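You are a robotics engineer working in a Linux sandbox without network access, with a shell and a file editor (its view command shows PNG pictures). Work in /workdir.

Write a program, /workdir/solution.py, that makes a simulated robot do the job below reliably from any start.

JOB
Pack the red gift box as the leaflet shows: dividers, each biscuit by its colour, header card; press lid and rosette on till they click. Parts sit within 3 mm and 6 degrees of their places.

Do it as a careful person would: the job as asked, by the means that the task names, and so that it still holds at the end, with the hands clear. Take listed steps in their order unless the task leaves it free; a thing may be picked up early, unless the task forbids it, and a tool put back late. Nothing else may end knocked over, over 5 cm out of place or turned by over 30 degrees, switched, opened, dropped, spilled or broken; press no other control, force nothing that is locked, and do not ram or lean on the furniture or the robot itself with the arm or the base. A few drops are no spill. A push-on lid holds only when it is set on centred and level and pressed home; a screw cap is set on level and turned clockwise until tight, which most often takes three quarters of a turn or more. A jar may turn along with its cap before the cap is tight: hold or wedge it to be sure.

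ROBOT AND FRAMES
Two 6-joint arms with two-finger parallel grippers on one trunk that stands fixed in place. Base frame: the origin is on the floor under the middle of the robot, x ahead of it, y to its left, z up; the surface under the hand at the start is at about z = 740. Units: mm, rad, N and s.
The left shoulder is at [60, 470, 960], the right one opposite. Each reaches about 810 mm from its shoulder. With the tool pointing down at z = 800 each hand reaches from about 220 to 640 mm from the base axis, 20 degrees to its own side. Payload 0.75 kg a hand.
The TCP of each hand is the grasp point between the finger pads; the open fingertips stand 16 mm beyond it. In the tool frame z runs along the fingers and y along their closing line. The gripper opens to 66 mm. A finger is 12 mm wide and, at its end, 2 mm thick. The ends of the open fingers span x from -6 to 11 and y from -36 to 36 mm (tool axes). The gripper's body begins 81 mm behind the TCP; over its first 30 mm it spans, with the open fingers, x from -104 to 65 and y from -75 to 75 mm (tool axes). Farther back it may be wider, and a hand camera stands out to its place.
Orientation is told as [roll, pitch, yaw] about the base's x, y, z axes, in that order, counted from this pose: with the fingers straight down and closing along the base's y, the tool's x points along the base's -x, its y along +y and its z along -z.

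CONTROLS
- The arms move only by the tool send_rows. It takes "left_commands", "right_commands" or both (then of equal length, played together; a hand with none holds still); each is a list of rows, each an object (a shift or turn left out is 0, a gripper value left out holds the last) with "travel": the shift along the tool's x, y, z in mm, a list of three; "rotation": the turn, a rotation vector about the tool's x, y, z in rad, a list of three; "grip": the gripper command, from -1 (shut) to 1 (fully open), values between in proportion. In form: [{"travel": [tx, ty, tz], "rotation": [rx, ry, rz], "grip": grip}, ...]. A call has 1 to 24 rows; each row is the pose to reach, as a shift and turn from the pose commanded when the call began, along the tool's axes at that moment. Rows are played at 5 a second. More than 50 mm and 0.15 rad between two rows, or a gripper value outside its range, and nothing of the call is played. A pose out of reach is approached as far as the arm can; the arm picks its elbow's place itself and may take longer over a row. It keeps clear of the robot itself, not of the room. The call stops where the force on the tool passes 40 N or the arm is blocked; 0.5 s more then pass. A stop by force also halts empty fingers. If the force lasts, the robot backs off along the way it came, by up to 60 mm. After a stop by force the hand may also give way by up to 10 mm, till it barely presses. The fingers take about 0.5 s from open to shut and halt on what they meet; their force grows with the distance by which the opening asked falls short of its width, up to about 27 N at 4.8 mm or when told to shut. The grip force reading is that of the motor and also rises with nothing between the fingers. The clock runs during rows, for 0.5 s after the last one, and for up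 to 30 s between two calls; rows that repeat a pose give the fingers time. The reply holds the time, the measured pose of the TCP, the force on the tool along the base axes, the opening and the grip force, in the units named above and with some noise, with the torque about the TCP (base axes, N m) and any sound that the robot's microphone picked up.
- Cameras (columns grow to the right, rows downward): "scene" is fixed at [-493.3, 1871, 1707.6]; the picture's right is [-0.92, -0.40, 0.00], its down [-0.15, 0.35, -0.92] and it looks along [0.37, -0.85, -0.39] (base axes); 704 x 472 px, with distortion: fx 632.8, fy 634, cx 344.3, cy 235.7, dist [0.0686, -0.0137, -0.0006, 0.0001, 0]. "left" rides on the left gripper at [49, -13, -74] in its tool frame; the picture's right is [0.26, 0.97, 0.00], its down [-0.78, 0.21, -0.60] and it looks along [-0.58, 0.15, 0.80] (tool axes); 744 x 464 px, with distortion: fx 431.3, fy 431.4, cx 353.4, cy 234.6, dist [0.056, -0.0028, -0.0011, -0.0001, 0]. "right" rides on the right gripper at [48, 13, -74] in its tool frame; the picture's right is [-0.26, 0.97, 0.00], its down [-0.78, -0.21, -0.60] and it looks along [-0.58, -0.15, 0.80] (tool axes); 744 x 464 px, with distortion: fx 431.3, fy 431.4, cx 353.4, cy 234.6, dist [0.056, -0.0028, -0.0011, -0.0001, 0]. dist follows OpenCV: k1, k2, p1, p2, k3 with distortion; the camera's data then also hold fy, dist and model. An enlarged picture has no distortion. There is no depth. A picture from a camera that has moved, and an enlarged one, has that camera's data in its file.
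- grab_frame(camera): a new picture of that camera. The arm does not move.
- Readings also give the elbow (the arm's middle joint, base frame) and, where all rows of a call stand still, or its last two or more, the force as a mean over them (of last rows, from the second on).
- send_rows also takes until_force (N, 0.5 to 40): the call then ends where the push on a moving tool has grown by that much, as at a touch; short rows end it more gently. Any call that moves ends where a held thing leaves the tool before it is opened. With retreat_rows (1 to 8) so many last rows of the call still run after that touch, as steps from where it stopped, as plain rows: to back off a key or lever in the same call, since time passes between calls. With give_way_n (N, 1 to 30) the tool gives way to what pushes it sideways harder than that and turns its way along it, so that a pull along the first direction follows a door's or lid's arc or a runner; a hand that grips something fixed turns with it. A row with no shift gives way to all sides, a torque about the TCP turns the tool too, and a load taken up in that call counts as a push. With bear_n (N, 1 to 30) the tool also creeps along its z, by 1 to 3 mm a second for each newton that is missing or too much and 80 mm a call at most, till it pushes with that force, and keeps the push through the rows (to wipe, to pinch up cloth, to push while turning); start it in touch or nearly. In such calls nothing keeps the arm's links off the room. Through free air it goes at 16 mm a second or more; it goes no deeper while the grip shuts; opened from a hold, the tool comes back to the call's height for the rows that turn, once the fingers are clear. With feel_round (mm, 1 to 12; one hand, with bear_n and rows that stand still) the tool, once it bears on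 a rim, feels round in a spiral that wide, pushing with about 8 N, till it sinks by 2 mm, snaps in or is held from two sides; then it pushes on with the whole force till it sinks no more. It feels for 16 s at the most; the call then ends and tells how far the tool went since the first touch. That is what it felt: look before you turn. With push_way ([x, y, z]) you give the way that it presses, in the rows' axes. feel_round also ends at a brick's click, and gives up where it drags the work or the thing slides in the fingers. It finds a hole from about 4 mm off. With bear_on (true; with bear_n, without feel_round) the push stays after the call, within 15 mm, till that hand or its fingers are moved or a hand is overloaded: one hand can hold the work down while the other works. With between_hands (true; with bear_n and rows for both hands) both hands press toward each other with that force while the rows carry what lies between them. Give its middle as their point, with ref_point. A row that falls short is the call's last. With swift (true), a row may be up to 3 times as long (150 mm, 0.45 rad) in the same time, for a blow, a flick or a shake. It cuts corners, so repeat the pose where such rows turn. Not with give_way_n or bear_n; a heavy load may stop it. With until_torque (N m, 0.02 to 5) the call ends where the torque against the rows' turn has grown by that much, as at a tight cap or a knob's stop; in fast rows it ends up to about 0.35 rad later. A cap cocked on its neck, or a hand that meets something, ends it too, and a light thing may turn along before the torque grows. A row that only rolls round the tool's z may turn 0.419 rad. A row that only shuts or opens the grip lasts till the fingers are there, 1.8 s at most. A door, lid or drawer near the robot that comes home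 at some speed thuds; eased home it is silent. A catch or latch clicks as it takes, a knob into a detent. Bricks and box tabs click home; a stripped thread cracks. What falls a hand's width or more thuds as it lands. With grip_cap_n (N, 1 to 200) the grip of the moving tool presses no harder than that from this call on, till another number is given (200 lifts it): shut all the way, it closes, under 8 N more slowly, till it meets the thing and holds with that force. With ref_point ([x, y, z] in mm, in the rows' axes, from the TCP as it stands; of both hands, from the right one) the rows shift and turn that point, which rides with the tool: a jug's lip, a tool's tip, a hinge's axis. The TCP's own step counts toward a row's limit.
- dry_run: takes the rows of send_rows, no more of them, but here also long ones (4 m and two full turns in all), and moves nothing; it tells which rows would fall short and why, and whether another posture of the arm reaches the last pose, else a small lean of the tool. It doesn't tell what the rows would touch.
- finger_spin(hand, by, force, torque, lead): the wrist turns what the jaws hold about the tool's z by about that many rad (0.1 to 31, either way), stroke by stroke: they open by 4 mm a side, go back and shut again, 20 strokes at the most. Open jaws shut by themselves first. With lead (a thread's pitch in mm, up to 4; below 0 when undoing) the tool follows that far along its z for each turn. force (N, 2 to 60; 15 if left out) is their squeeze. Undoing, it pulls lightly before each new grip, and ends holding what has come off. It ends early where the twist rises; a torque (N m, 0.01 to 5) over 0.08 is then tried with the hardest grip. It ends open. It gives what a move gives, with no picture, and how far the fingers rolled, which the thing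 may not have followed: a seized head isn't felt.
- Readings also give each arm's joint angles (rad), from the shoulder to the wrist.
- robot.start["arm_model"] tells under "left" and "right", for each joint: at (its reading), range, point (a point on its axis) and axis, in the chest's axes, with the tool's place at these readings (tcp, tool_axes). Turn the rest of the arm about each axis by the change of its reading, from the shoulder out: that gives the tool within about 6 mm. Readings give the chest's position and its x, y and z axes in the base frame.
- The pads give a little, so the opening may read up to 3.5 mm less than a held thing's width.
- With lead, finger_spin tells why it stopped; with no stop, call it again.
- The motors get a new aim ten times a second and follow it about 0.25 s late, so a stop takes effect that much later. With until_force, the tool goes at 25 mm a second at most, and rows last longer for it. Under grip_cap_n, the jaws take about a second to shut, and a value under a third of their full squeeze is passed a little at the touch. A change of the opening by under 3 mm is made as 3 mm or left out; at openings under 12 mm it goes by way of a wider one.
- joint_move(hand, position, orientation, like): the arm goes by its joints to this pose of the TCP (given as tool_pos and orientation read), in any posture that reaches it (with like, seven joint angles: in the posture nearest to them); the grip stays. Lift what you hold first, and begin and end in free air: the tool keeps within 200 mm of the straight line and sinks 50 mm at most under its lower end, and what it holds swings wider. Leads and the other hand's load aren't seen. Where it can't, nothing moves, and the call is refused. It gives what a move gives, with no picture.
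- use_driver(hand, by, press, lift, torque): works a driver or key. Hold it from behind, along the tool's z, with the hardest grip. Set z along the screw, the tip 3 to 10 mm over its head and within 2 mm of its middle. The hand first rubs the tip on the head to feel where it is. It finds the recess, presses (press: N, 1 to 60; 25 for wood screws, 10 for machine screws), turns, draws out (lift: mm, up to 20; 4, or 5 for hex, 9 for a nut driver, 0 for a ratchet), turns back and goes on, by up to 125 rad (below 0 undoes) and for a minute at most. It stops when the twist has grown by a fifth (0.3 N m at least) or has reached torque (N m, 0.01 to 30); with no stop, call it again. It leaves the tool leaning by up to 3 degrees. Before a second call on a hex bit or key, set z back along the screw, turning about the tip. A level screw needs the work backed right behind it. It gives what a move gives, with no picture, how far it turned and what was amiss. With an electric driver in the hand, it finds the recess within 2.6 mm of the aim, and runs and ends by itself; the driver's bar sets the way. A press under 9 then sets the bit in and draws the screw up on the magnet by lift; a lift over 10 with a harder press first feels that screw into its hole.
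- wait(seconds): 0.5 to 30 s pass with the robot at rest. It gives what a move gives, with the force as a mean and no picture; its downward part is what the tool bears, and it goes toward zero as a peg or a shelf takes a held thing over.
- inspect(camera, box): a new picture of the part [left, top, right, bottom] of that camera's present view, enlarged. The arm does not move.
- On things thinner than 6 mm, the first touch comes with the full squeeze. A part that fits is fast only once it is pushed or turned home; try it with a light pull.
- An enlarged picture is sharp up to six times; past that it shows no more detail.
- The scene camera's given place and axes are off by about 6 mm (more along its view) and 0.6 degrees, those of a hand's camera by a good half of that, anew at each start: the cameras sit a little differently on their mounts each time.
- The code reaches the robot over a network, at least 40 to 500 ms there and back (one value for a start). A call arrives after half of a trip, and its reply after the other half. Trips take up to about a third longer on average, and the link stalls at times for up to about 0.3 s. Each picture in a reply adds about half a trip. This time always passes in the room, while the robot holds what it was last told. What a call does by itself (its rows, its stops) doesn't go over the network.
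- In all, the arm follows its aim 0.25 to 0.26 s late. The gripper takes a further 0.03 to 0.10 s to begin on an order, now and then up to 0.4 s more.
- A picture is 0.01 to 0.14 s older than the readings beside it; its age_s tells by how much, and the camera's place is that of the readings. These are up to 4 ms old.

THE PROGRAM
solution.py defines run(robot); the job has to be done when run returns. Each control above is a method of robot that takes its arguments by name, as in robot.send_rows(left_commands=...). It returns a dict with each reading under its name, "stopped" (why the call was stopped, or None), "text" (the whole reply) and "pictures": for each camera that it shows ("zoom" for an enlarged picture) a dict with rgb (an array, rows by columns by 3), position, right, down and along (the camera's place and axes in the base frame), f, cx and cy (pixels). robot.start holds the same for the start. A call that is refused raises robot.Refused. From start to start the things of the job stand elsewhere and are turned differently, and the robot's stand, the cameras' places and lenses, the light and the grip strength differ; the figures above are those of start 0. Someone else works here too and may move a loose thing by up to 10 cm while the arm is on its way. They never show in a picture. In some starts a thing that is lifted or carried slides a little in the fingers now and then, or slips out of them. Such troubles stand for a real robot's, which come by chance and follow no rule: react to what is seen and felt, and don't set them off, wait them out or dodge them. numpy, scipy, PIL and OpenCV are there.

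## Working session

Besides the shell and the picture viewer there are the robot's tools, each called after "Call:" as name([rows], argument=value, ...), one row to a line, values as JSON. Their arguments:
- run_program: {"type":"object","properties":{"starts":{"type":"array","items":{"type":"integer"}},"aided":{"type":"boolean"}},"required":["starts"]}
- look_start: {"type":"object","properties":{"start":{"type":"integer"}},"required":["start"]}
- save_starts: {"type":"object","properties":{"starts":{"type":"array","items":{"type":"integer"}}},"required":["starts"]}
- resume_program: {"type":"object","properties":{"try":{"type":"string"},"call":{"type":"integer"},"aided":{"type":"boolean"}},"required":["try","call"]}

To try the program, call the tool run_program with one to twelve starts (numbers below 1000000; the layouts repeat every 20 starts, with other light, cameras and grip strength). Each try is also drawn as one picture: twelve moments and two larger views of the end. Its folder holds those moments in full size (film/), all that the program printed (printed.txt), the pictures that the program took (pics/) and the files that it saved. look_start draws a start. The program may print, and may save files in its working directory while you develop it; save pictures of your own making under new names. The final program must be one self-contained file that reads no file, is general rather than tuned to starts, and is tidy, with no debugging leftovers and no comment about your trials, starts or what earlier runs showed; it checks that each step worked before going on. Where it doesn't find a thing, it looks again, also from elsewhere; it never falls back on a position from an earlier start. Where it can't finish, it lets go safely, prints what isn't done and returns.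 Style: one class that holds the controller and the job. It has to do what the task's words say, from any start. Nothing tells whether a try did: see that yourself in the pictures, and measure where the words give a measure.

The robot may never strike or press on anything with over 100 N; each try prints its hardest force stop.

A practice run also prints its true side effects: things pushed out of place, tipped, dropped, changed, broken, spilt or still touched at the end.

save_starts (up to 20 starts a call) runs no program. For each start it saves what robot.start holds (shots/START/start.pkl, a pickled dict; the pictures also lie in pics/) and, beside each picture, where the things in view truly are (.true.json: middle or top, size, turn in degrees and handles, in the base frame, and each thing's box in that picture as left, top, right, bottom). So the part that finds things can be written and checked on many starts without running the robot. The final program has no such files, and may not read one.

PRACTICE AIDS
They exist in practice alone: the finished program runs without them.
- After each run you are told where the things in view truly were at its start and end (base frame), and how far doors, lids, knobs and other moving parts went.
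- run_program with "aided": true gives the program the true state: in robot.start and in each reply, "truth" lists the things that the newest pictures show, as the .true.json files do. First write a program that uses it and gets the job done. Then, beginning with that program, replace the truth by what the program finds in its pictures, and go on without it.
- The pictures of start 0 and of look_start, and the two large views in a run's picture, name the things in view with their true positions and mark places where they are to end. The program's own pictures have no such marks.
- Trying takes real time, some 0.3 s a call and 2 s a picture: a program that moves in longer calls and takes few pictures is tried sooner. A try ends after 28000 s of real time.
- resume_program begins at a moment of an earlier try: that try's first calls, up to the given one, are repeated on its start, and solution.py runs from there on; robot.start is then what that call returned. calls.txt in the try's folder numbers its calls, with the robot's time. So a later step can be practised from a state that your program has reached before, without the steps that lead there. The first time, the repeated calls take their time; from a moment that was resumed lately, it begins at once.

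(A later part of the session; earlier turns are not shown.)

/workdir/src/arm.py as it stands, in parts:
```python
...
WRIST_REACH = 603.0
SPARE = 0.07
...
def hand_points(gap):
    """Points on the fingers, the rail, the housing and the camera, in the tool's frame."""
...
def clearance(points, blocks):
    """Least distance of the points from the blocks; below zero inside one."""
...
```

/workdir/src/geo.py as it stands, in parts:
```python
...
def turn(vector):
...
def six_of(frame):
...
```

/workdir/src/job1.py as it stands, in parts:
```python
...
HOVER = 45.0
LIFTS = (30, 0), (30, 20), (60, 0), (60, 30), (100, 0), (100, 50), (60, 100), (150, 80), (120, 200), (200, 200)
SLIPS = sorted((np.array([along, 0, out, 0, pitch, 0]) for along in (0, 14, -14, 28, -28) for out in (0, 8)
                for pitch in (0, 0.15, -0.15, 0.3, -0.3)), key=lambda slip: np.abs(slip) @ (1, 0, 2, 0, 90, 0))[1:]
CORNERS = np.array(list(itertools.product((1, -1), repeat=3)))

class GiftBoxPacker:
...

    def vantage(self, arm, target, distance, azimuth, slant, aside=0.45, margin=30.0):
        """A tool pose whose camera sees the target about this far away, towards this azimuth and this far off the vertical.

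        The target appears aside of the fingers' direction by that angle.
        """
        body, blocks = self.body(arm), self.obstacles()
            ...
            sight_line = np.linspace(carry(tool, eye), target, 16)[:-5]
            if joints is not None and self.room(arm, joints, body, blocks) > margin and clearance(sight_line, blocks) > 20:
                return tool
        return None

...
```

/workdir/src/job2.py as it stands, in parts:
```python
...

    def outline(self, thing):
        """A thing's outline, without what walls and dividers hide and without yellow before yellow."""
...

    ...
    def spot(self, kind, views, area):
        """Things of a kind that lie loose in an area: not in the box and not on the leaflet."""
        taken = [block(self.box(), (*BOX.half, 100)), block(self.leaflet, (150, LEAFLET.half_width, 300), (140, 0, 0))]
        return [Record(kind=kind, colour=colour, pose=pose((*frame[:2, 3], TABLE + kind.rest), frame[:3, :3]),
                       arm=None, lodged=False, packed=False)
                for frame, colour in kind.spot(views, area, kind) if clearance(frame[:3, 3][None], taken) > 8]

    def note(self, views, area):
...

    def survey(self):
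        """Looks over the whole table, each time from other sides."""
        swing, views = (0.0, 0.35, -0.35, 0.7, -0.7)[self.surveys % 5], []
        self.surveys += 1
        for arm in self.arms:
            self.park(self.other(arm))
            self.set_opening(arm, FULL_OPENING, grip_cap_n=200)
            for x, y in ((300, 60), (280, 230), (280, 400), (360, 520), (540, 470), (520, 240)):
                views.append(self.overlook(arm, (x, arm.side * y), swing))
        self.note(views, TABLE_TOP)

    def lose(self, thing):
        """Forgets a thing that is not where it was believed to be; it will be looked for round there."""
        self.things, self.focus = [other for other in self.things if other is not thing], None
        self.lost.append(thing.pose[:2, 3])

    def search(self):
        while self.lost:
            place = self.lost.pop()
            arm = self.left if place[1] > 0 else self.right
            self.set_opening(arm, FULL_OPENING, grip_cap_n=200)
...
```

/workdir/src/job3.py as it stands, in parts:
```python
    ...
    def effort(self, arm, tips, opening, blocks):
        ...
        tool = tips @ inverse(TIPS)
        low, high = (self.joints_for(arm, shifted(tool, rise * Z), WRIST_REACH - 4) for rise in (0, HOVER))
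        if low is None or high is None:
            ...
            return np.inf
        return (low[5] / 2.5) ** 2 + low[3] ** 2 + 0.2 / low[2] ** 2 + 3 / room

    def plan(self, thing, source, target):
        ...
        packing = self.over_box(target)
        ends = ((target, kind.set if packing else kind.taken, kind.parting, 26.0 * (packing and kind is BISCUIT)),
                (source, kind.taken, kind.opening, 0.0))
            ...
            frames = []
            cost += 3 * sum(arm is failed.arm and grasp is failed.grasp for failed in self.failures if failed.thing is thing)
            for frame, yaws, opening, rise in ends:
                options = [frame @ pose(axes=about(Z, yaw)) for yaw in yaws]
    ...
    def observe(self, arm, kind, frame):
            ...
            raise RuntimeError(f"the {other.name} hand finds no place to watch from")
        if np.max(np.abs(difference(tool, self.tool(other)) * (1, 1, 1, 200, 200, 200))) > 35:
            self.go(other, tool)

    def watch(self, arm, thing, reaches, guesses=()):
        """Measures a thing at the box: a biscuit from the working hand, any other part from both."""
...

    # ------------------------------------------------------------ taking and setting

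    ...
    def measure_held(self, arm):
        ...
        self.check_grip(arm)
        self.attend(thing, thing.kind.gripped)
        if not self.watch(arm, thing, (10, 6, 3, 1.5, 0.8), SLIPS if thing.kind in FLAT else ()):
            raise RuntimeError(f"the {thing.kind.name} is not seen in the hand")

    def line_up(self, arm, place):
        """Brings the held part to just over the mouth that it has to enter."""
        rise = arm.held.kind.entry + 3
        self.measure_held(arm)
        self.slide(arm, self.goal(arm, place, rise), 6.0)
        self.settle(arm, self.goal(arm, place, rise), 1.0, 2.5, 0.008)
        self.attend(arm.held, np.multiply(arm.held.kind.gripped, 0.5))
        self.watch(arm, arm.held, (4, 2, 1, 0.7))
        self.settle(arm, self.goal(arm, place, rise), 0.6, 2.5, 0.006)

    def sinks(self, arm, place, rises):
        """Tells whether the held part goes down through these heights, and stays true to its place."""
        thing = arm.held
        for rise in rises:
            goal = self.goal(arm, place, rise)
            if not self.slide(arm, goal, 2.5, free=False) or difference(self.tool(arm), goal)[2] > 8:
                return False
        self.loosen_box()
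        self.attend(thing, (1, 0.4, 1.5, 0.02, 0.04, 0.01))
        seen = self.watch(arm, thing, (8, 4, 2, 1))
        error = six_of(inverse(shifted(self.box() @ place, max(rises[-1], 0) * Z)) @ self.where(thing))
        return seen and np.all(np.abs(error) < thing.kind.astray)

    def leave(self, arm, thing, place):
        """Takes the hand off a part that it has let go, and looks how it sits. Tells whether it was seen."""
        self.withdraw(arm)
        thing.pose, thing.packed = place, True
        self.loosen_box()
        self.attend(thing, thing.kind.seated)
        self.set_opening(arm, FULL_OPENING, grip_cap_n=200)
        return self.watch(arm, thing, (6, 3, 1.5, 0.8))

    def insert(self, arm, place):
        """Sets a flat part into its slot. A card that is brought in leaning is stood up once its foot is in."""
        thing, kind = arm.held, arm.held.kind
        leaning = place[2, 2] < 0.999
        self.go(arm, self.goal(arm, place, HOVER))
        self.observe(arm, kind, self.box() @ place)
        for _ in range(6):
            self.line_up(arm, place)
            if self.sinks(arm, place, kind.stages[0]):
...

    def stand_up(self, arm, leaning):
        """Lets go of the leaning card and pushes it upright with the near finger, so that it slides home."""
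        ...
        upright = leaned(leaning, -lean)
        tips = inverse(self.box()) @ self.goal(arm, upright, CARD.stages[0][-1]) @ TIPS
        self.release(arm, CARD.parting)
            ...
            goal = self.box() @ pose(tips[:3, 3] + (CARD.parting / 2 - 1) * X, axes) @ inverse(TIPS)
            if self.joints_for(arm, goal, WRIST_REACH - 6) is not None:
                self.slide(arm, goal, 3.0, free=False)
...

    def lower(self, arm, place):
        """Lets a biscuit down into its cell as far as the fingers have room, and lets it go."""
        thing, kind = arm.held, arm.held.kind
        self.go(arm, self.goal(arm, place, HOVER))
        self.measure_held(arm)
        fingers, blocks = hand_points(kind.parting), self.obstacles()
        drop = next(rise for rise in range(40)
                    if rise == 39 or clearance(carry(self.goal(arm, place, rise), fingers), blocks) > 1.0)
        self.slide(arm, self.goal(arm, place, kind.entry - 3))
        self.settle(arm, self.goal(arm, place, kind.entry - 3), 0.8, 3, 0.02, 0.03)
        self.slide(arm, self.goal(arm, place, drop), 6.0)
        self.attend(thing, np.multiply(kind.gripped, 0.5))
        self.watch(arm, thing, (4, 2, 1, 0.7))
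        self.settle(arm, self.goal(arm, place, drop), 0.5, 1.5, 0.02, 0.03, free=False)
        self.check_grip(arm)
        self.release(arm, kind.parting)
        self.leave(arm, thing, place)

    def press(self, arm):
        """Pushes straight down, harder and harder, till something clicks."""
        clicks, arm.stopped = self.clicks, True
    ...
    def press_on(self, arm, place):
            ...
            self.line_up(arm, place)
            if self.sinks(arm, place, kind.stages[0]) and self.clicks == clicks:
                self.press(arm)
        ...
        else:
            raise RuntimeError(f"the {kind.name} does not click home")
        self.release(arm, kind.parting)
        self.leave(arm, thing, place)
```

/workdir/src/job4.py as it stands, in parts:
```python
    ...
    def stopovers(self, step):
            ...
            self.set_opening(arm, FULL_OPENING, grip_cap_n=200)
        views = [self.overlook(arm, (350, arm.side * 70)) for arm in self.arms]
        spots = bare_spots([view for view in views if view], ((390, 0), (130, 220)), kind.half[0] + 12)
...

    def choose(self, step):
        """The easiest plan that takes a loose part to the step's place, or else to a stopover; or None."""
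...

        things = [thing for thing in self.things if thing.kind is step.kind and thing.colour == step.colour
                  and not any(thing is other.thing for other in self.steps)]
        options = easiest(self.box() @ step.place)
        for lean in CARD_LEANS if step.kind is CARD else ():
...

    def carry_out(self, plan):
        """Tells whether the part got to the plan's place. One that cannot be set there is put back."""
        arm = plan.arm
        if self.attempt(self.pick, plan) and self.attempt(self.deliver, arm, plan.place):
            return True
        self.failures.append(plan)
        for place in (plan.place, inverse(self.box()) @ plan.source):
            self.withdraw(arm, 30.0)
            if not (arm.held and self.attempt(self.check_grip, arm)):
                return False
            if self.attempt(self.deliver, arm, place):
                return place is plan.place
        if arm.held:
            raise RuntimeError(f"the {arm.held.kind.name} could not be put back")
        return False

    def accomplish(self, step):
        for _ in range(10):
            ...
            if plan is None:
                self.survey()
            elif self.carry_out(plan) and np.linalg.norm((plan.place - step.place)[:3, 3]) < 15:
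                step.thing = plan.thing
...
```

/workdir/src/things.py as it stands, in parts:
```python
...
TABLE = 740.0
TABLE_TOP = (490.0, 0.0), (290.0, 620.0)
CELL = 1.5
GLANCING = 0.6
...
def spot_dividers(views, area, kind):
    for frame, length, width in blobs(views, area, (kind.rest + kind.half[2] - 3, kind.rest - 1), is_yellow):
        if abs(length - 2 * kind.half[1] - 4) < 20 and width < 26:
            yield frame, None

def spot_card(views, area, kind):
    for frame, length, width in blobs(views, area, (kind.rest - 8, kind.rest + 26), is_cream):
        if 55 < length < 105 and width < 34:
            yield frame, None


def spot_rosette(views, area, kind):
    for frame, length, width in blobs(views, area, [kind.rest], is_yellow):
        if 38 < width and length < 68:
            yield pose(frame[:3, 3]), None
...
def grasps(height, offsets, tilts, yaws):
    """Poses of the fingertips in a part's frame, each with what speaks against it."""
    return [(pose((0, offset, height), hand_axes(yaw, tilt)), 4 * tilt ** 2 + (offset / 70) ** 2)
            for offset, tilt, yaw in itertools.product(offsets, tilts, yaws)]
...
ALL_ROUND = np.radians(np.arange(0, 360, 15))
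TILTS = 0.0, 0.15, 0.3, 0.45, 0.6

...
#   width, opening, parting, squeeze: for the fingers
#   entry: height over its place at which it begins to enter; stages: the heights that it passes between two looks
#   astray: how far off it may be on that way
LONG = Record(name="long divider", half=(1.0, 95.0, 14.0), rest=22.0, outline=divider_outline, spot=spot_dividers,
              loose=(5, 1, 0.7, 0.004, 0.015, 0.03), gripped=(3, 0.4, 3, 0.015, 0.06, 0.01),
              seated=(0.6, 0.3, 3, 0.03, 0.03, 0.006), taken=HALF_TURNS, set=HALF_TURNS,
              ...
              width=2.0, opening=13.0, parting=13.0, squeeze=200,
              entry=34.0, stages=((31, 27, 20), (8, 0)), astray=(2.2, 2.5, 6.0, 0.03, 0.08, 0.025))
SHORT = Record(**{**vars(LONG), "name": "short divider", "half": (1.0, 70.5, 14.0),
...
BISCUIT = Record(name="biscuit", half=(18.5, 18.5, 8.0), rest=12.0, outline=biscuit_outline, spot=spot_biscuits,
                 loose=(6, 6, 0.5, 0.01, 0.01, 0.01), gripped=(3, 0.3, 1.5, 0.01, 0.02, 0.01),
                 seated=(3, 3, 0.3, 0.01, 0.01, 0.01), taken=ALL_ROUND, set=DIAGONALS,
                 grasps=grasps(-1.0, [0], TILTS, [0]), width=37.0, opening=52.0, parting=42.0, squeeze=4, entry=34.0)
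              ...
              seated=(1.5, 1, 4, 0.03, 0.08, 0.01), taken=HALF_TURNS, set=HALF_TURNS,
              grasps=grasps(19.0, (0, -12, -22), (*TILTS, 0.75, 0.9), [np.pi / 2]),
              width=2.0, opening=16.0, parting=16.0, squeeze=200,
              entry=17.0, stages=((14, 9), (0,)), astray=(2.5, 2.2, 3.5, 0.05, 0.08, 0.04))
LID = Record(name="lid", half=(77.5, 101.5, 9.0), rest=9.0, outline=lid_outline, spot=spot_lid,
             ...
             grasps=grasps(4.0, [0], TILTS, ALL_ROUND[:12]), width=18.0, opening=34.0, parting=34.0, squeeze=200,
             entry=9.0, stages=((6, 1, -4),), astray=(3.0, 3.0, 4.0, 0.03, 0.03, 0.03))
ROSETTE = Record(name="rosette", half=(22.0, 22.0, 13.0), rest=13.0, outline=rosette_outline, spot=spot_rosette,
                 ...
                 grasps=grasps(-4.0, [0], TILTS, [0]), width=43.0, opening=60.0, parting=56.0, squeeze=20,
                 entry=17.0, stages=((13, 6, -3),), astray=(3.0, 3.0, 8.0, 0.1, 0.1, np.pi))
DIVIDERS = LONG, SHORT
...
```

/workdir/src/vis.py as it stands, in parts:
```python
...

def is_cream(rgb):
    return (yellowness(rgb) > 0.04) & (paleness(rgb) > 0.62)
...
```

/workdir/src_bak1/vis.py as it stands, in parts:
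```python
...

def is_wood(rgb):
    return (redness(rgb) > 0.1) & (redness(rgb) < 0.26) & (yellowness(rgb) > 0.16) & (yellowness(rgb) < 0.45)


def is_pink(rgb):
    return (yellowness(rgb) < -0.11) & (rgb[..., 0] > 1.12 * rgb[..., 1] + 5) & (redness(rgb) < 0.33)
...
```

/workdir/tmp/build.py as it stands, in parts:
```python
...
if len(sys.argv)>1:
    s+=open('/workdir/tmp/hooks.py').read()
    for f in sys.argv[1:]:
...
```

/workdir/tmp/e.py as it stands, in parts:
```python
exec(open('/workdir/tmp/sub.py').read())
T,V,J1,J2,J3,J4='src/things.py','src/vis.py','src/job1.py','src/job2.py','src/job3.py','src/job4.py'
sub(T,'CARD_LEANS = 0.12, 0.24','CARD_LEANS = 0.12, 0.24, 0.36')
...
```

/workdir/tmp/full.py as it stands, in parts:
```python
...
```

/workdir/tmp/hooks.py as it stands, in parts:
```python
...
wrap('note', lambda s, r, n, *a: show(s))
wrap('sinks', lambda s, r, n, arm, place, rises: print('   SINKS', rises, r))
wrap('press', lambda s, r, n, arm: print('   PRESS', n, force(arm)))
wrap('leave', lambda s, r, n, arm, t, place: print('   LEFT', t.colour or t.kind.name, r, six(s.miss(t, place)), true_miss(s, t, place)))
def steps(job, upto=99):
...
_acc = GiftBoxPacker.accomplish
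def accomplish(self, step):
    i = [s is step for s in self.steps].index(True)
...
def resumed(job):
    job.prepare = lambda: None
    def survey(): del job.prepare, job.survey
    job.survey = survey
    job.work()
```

```bash
cd /workdir && python - <<'E'
exec(open('tmp/sub.py').read())
f='src/things.py'
sub('src/vis.py','def is_cream(rgb):','def is_wood(rgb):\n    return (redness(rgb) > 0.1) & (redness(rgb) < 0.26) & (yellowness(rgb) > 0.16) & (yellowness(rgb) < 0.45)\n\n\ndef is_cream(rgb):')
sub(f,'kind.rest - 1), is_yellow)','kind.rest - 2), is_yellow)')
sub(f,'abs(length - 2 * kind.half[1] - 4) < 20 and width < 26','abs(length - 2 * kind.half[1]) < 22 and width < 28')
cut(f,'def spot_card(','def spot_rosette','''def spot_card(views, area, kind):
    """The card is found by its wooden stand and by the cream that rises over it."""
    cream = [frame[:2, 3] for frame, length, _ in blobs(views, area, (kind.rest - 8, kind.rest + 26), is_cream) if length > 40]
    for frame, length, width in blobs(views, area, [8.0], is_wood):
        if 44 < length < 80 and 10 < width < 42 and any(np.linalg.norm(place - frame[:2, 3]) < 25 for place in cream):
            yield frame, None


''')
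sub(f,'4 * tilt ** 2 + (offset / 70) ** 2','3 * tilt ** 2 + (offset / 70) ** 2')
sub(f,'TILTS = 0.0, 0.15, 0.3, 0.45, 0.6','TILTS = 0.0, 0.15, 0.3, 0.45, 0.6, 0.75')
sub(f,'(*TILTS, 0.75, 0.9)','(*TILTS, 0.9)')
sub(f,'''#   entry: height over its place at which it begins to enter; stages: the heights that it passes between two looks
#   astray: how far off it may be on that way''','''#   entry: height over its place at which it begins to enter
#   stages: for each stage of the way in, the height aimed at, the height to get under, and how it is rocked along x and y
#   astray: how far off it may be on that way''')
sub(f,'gripped=(3, 0.4, 3, 0.015, 0.06, 0.01)','gripped=(3, 0.15, 3, 0.002, 0.06, 0.002)')
sub(f,'entry=34.0, stages=((31, 27, 20), (8, 0)), astray=(2.2, 2.5, 6.0, 0.03, 0.08, 0.025))',
 'entry=34.0, stages=((29, 31.3, 0, 0.6), (20, 23, 1.3, 0), (0, 3, 0, 0)), astray=(3, 3, 12, 0.12, 0.08, 0.03))')
sub(f,'entry=17.0, stages=((14, 9), (0,)), astray=(2.5, 2.2, 3.5, 0.05, 0.08, 0.04))','entry=17.0, stages=((9, 12.5, 1.3, 0.6), (0, 3, 0, 0)), astray=(3, 3, 8, 0.1, 0.08, 0.05))')
sub(f,'entry=9.0, stages=((6, 1, -4),), astray','entry=9.0, stages=((-4, 5, 0, 0),), astray')
sub(f,'entry=17.0, stages=((13, 6, -3),), astray','entry=17.0, stages=((-3, 8, 0, 0),), astray')
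sub(f,'gripped=(3, 0.3, 1.5, 0.01, 0.02, 0.01)','gripped=(3, 0.3, 1.5, 1e-3, 1e-3, 1e-3)')
sub(f,'loose=(6, 6, 0.5, 0.01, 0.01, 0.01), gripped=(3, 0.3','loose=(6, 6, 0.3, 1e-3, 1e-3, 1e-3), gripped=(3, 0.3')
sub(f,'seated=(3, 3, 0.3, 0.01, 0.01, 0.01), taken=ALL_ROUND, set=DIAGONALS','seated=(3, 3, 0.1, 1e-3, 1e-3, 1e-3), taken=ALL_ROUND, set=DIAGONALS')
sub(f,'TABLE_TOP = (490.0, 0.0), (290.0, 620.0)','TABLE_TOP = (490.0, 0.0), (290.0, 620.0)\nWORKPLACE = 238.0, 600.0')

f='src/job2.py'
sub(f,'''    def outline(self, thing):''','''    def attend_held(self, thing, share=1.0):
        """Attends to a part that hangs freely in the fingers: they centre it, and lay a flat one into their plane."""
        normal = thing.pose[:3, 0]
        align = turn(np.cross(normal, Y) * np.sign(normal[1]) * (thing.kind in FLAT))
        thing.pose = pose(thing.pose[:3, 3] * (1, 0, 1), align @ thing.pose[:3, :3])
        self.attend(thing, np.multiply(thing.kind.gripped, (share, 1, share, 1, share, 1)))

    def outline(self, thing):''')
sub(f,'''        return [Record(kind=kind, colour=colour, pose=pose((*frame[:2, 3], TABLE + kind.rest), frame[:3, :3]),
                       arm=None, lodged=False, packed=False)
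                for frame, colour in kind.spot(views, area, kind) if clearance(frame[:3, 3][None], taken) > 8]''','''        return [Record(kind=kind, colour=colour, pose=pose((*frame[:2, 3], TABLE + kind.rest), frame[:3, :3]),
                       arm=None, lodged=False, packed=False)
                for frame, colour in kind.spot(views, area, kind)
                if clearance(frame[:3, 3][None], taken) > 8 and frame[0, 3] > self.box()[0, 3] - WORKPLACE[0]]''')
sub(f,'"""Things of a kind that lie loose in an area: not in the box and not on the leaflet."""','"""Things of a kind that lie loose in an area: on the table, but neither in the box nor on the leaflet."""')
cut(f,'    def survey(','    def lose(','''    def survey(self):
        """Looks over the whole table, each time from other sides."""
        swing, views, depth = (0.0, 0.35, -0.35, 0.7, -0.7)[self.surveys % 5], [], self.box()[0, 3]
        self.surveys += 1
        for arm in self.arms:
            self.park(self.other(arm))
            self.set_opening(arm, FULL_OPENING, grip_cap_n=200)
            for x, y, inward in SURVEY:
                views.append(self.overlook(arm, (depth + x, arm.side * y), swing - arm.side * inward))
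        self.note(views, ((depth, 0), WORKPLACE))

    def candidates(self, step):
        return [thing for thing in self.things if thing.kind is step.kind and thing.colour == step.colour
                and not any(thing is other.thing for other in self.steps)]

    def all_found(self):
        return all(len(self.candidates(step)) >= sum(other.kind is step.kind and other.colour == step.colour for other in self.steps)
                   for step in self.steps)

''')
sub('src/job1.py','SLIPS = sorted','SURVEY = (-145, 60, 0), (-165, 230, 0), (-100, 320, 0.6), (-165, 400, 0), (-85, 520, 0), (95, 470, 0), (75, 240, 0)\nSLIPS = sorted')
sub('src/job1.py','CORNERS = np.array','PIVOTS = [np.array([0, 0, 0, 0, pitch, 0]) for pitch in (0.07, -0.07, 0.15, -0.15)]\nCORNERS = np.array')

f='src/job3.py'
sub(f,'WRIST_REACH - 4) for rise','SPARE) for rise')
sub(f,'return (low[5] / 2.5) ** 2 + low[3] ** 2 + 0.2 / low[2] ** 2 + 3 / room','''stretch = 0.3 / (low[2] - arm.bend) ** 2 + 0.05 / (arm.limits[1, 1] - low[1])
        return (low[5] / 2.5) ** 2 + low[3] ** 2 + stretch + 3 / room''')
sub(f,'26.0 * (packing and kind is BISCUIT)','29.0 * (packing and kind is BISCUIT)')
sub(f,'''            cost += 3 * sum(arm is failed.arm and grasp is failed.grasp for failed in self.failures if failed.thing is thing)
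''','''            cost += sum(2 + 3 * (arm is failed.arm and grasp is failed.grasp) for failed in self.failures
                        if np.linalg.norm((failed.source - source)[:3, 3]) < 20)
''')
sub(f,'(1, 1, 1, 200, 200, 200))) > 35:','(1, 1, 1, 200, 200, 200))) > (60 if kind is BISCUIT else 35):')
cut(f,'    def watch(','    # ------------------------------------------------------------ taking','''    def watch(self, thing, reaches, guesses=()):
        """Measures a thing at the box with both hands' cameras."""
        box = carry(self.box(), CORNERS * (*BOX.half, 0) + BOX.height * Z)
        points = np.vstack([box, self.corners(thing)])
        return self.sight(thing, [self.snap(arm, points) for arm in self.arms], reaches, guesses)

    def miss(self, thing, place):
        """Shift and turn of a thing from a place in the box's frame, in that place's axes."""
        return six_of(inverse(self.box() @ place) @ self.where(thing))

    def height(self, thing, place):
        """How far the highest corner of a thing stands over its place."""
        return np.max(self.corners(thing)[:, 2] - self.corners(thing, self.box() @ place)[:, 2])

''')
sub(f,'''        self.attend(thing, thing.kind.gripped)
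        if not self.watch(arm, thing, (10''','''        self.attend_held(thing)
        if not self.watch(thing, (10''')
cut(f,'    def line_up(','    def stand_up(','''    def line_up(self, arm, place):
        """Brings the held part to just over the mouth that it has to enter."""
        rise = arm.held.kind.entry + 3
        self.measure_held(arm)
        self.slide(arm, self.goal(arm, place, rise), 6.0)
        self.settle(arm, self.goal(arm, place, rise), 1.0, 2.5, 0.008)
        self.attend_held(arm.held, 0.5)
        self.watch(arm.held, (4, 2, 1, 0.7))
        self.settle(arm, self.goal(arm, place, rise), 0.5, 2.5, 0.004)

    def sinks(self, arm, place, stage):
        """Lowers the held part by one stage, and once more with wider rocking if need be. Tells whether it went in."""
        thing, (rise, limit, *rocking) = arm.held, stage
        goal, thing.lodged = self.goal(arm, place, rise), rise <= 0
        for push in (1, 2):
            shift = (self.box() @ place)[:3, :2] @ rocking * push
            if not self.slide(arm, shifted(goal, -3 * (push - 1) * Z), 1.5 if any(rocking) else 2.5, False, shift):
                return False
            self.loosen_box()
            self.attend(thing, (1, 0.3, 1.5, 0.006, 0.04, 0.006))
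            seen = self.watch(thing, (8, 4, 2, 1), PIVOTS)
            if not seen or np.any(np.abs(self.miss(thing, shifted(place, max(rise, 0) * Z))) > thing.kind.astray):
                return False
            if self.height(thing, place) < limit:
                return True
        return False

    def leave(self, arm, thing, place):
        """Takes the hand off a part that it has let go, and makes sure that the part sits in its place."""
        self.withdraw(arm)
        thing.pose, thing.packed = place, True
        self.loosen_box()
        self.set_opening(arm, FULL_OPENING, grip_cap_n=200)
        self.attend(thing, thing.kind.seated)
        if not (self.watch(thing, (6, 3, 1.5, 0.8)) or self.examine(thing)):
            self.lose(thing)
            raise RuntimeError(f"the {thing.kind.name} is not seen in its place")

    def examine(self, thing):
        """Measures a packed thing from above, with one hand after the other. Tells whether it was seen."""
        views, place = [], self.where(thing)[:3, 3]
        for arm in self.arms:
            self.set_opening(arm, FULL_OPENING, grip_cap_n=200)
            tool = self.vantage(arm, place, 230, self.bearing(arm, place), 0.35, 0.35, alone=True)
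            if tool is not None:
                self.go(arm, tool)
                views.append(self.snap(arm))
                self.attend(thing, thing.kind.seated)
                self.sight(thing, views[-1:], (6, 3, 1.5, 0.8))
        self.attend(thing, thing.kind.seated)
        return bool(views) and self.sight(thing, views, (6, 3, 1.5, 0.8))

    def insert(self, arm, place):
        """Sets a flat part into its slot. A card that is brought in leaning is stood up once its foot is in."""
        thing, kind = arm.held, arm.held.kind
        leaning = place[2, 2] < 0.999
        self.go(arm, self.goal(arm, place, HOVER))
        self.observe(arm, kind, self.box() @ place)
        for _ in range(5):
            self.line_up(arm, place)
            if all(self.sinks(arm, place, stage) for stage in (kind.stages[:1] if leaning else kind.stages)):
                break
            self.withdraw(arm, HOVER - self.miss(thing, place)[2])
            self.loosen_box()
        else:
            raise RuntimeError(f"the {kind.name} does not go in")
        if leaning:
            place = self.stand_up(arm, place)
        else:
            self.release(arm, kind.parting)
        self.leave(arm, thing, place)
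        if self.height(thing, place) > 3 and self.examine(thing) and self.height(thing, place) > 3:
            raise RuntimeError(f"the {kind.name} stands too high")
        thing.pose, self.focus = place, None

''')
sub(f,'CARD.stages[0][-1]) @ TIPS','CARD.stages[0][0]) @ TIPS')
sub(f,'self.joints_for(arm, goal, WRIST_REACH - 6)','self.joints_for(arm, goal, SPARE)')
cut(f,'    def lower(','    def press(','''    def lower(self, arm, place):
        """Lets a biscuit down into its cell as far as the fingers have room, and lets it go."""
        thing, kind = arm.held, arm.held.kind
        self.go(arm, self.goal(arm, place, HOVER))
        self.observe(arm, kind, self.box() @ place)
        self.measure_held(arm)
        fingers, blocks = hand_points(kind.parting), self.obstacles()
        drop = next(rise for rise in range(40)
                    if rise == 39 or clearance(carry(self.goal(arm, place, rise - 1), fingers), blocks) > 1.5)
        self.slide(arm, self.goal(arm, place, kind.entry))
        self.settle(arm, self.goal(arm, place, kind.entry), 1.0, 3, 0.02, 0.03)
        self.attend_held(thing, 0.5)
        self.watch(thing, (4, 2, 1, 0.7))
        self.slide(arm, self.goal(arm, place, drop), 6.0)
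        self.settle(arm, self.goal(arm, place, drop), 0.5, 2.5, 0.03, 0.03, free=False)
        self.check_grip(arm)
        self.release(arm, kind.parting)
        self.leave(arm, thing, place)

''')
sub(f,'self.sinks(arm, place, kind.stages[0]) and self.clicks == clicks','self.sinks(arm, place, *kind.stages) and self.clicks == clicks')
sub(f,'''            raise RuntimeError(f"the {kind.name} does not click home")
        self.release(arm, kind.parting)
        self.leave(arm, thing, place)''','''            raise RuntimeError(f"the {kind.name} does not click home")
        self.release(arm, kind.parting)
        self.leave(arm, thing, place)
        thing.pose, self.focus = place, None''')
f='src/job1.py'
sub(f,'def vantage(self, arm, target, distance, azimuth, slant, aside=0.45, margin=30.0):','def vantage(self, arm, target, distance, azimuth, slant, aside=0.45, alone=False):')
sub(f,'        The target appears aside of the fingers\' direction by that angle.\n','        The target appears aside of the fingers\' direction by that angle. An arm that looks alone sends the other away.\n')
sub(f,'''            if joints is not None and self.room(arm, joints, body, blocks) > margin and clearance(sight_line, blocks) > 20:
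                return tool''','''            if joints is not None and (alone or self.apart(arm, joints, body) > 30) \\
                    and clearance(carry(tool, body), blocks) > 30 and clearance(sight_line, blocks) > 20:
                return tool''')
f='src/job4.py'
cut(f,'        views = [self.overlook(arm, (350','    def choose(','''        depth = self.box()[0, 3] - 125
        views = [self.overlook(arm, (depth, arm.side * 70)) for arm in self.arms]
        spots = bare_spots([view for view in views if view], ((depth + 30, 0), (130, 220)), kind.half[0] + 12)
        blocks = self.obstacles()[1:]
        return [pose((*spot[:2], TABLE + kind.half[2] + 2)) for spot in spots
                if clearance(spot[None], blocks) > kind.half[0] + 15 and clearance(spot[None] + 70 * Z, blocks) > 45]

''')
sub(f,'''        things = [thing for thing in self.things if thing.kind is step.kind and thing.colour == step.colour
                  and not any(thing is other.thing for other in self.steps)]
''','''        things = self.candidates(step)
        things = [thing for thing in things if thing.packed and np.linalg.norm((thing.pose - step.place)[:3, 3]) < 24] or things
''')
cut(f,'    def carry_out(','    def accomplish(','''    def carry_out(self, plan):
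        """Tells whether the part got to the plan's place. One that cannot be set there is put back, unless it is flat."""
        arm = plan.arm
        if self.attempt(self.pick, plan) and self.attempt(self.deliver, arm, plan.place):
            return True
        for place in (plan.place, plan.place, plan.place if plan.thing.kind in FLAT else inverse(self.box()) @ plan.source):
            self.failures.append(plan)
            self.withdraw(arm, 20.0)
            if not (arm.held and self.attempt(self.check_grip, arm)):
                return False
            if self.attempt(self.deliver, arm, place):
                return place is plan.place
        if arm.held:
            raise RuntimeError(f"the {arm.held.kind.name} could not be set down")
        return False

''')
sub(f,'''        self.survey()
        for step in self.steps:''','''        while self.surveys < 3 and not self.all_found():
            self.survey()
        for step in self.steps:''')
f='tmp/hooks.py'
sub(f,"wrap('sinks', lambda s, r, n, arm, place, rises: print('   SINKS', rises, r))","wrap('sinks', lambda s, r, n, arm, place, stage: print('   SINKS', stage[0], r, 'height %.1f' % s.height(arm.held, place)))")
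sub(f,"print('   LEFT', t.colour or t.kind.name, r, six(s.miss(t, place)), true_miss(s, t, place)))","print('   LEFT', t.colour or t.kind.name, True, six(difference(t.pose, place)), true_miss(s, t, place)))")
sub(f,"""    def survey(): del job.prepare, job.survey
    job.survey = survey
""","""    job.all_found = lambda: True
""")
E
python tmp/build.py tmp/full.py; grep -n "def snap" -A16 src/job1.py | head -20
```

```text
1856 lines
272:    def snap(self, arm, points=None):
273-        """A picture of the hand's camera; with points, enlarged on them."""
274-        height, width = arm.lens.rgb.shape[:2]
275-        frame = np.array([0, 0, width, height])
276-        if points is not None:
277-            pixels = project(arm.lens, carry(inverse(self.tool(arm) @ self.mount(arm)), points))
278-            low, high = (np.clip(bound, 0, frame[2:]) for bound in (pixels.min(0), pixels.max(0)))
279-            size = frame[2:] * np.clip(np.max((high - low + 30) / frame[2:]), 0.3, 1.0)
280-            corner = np.clip((low + high - size) / 2, 0, frame[2:] - size)
281-            frame = np.r_[corner, corner + size]
282-        reply = self.robot.inspect(camera=arm.name, box=[int(value) for value in frame])
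283-        view = make_view(reply["pictures"]["zoom"], arm.balance)
284-        view.arm, view.joints, view.gap = arm, arm.joints, arm.gap
285-        view.camera = self.tool(arm) @ self.mount(arm)
286-        return view
287-
288-    def camera(self, view, state=None):
```

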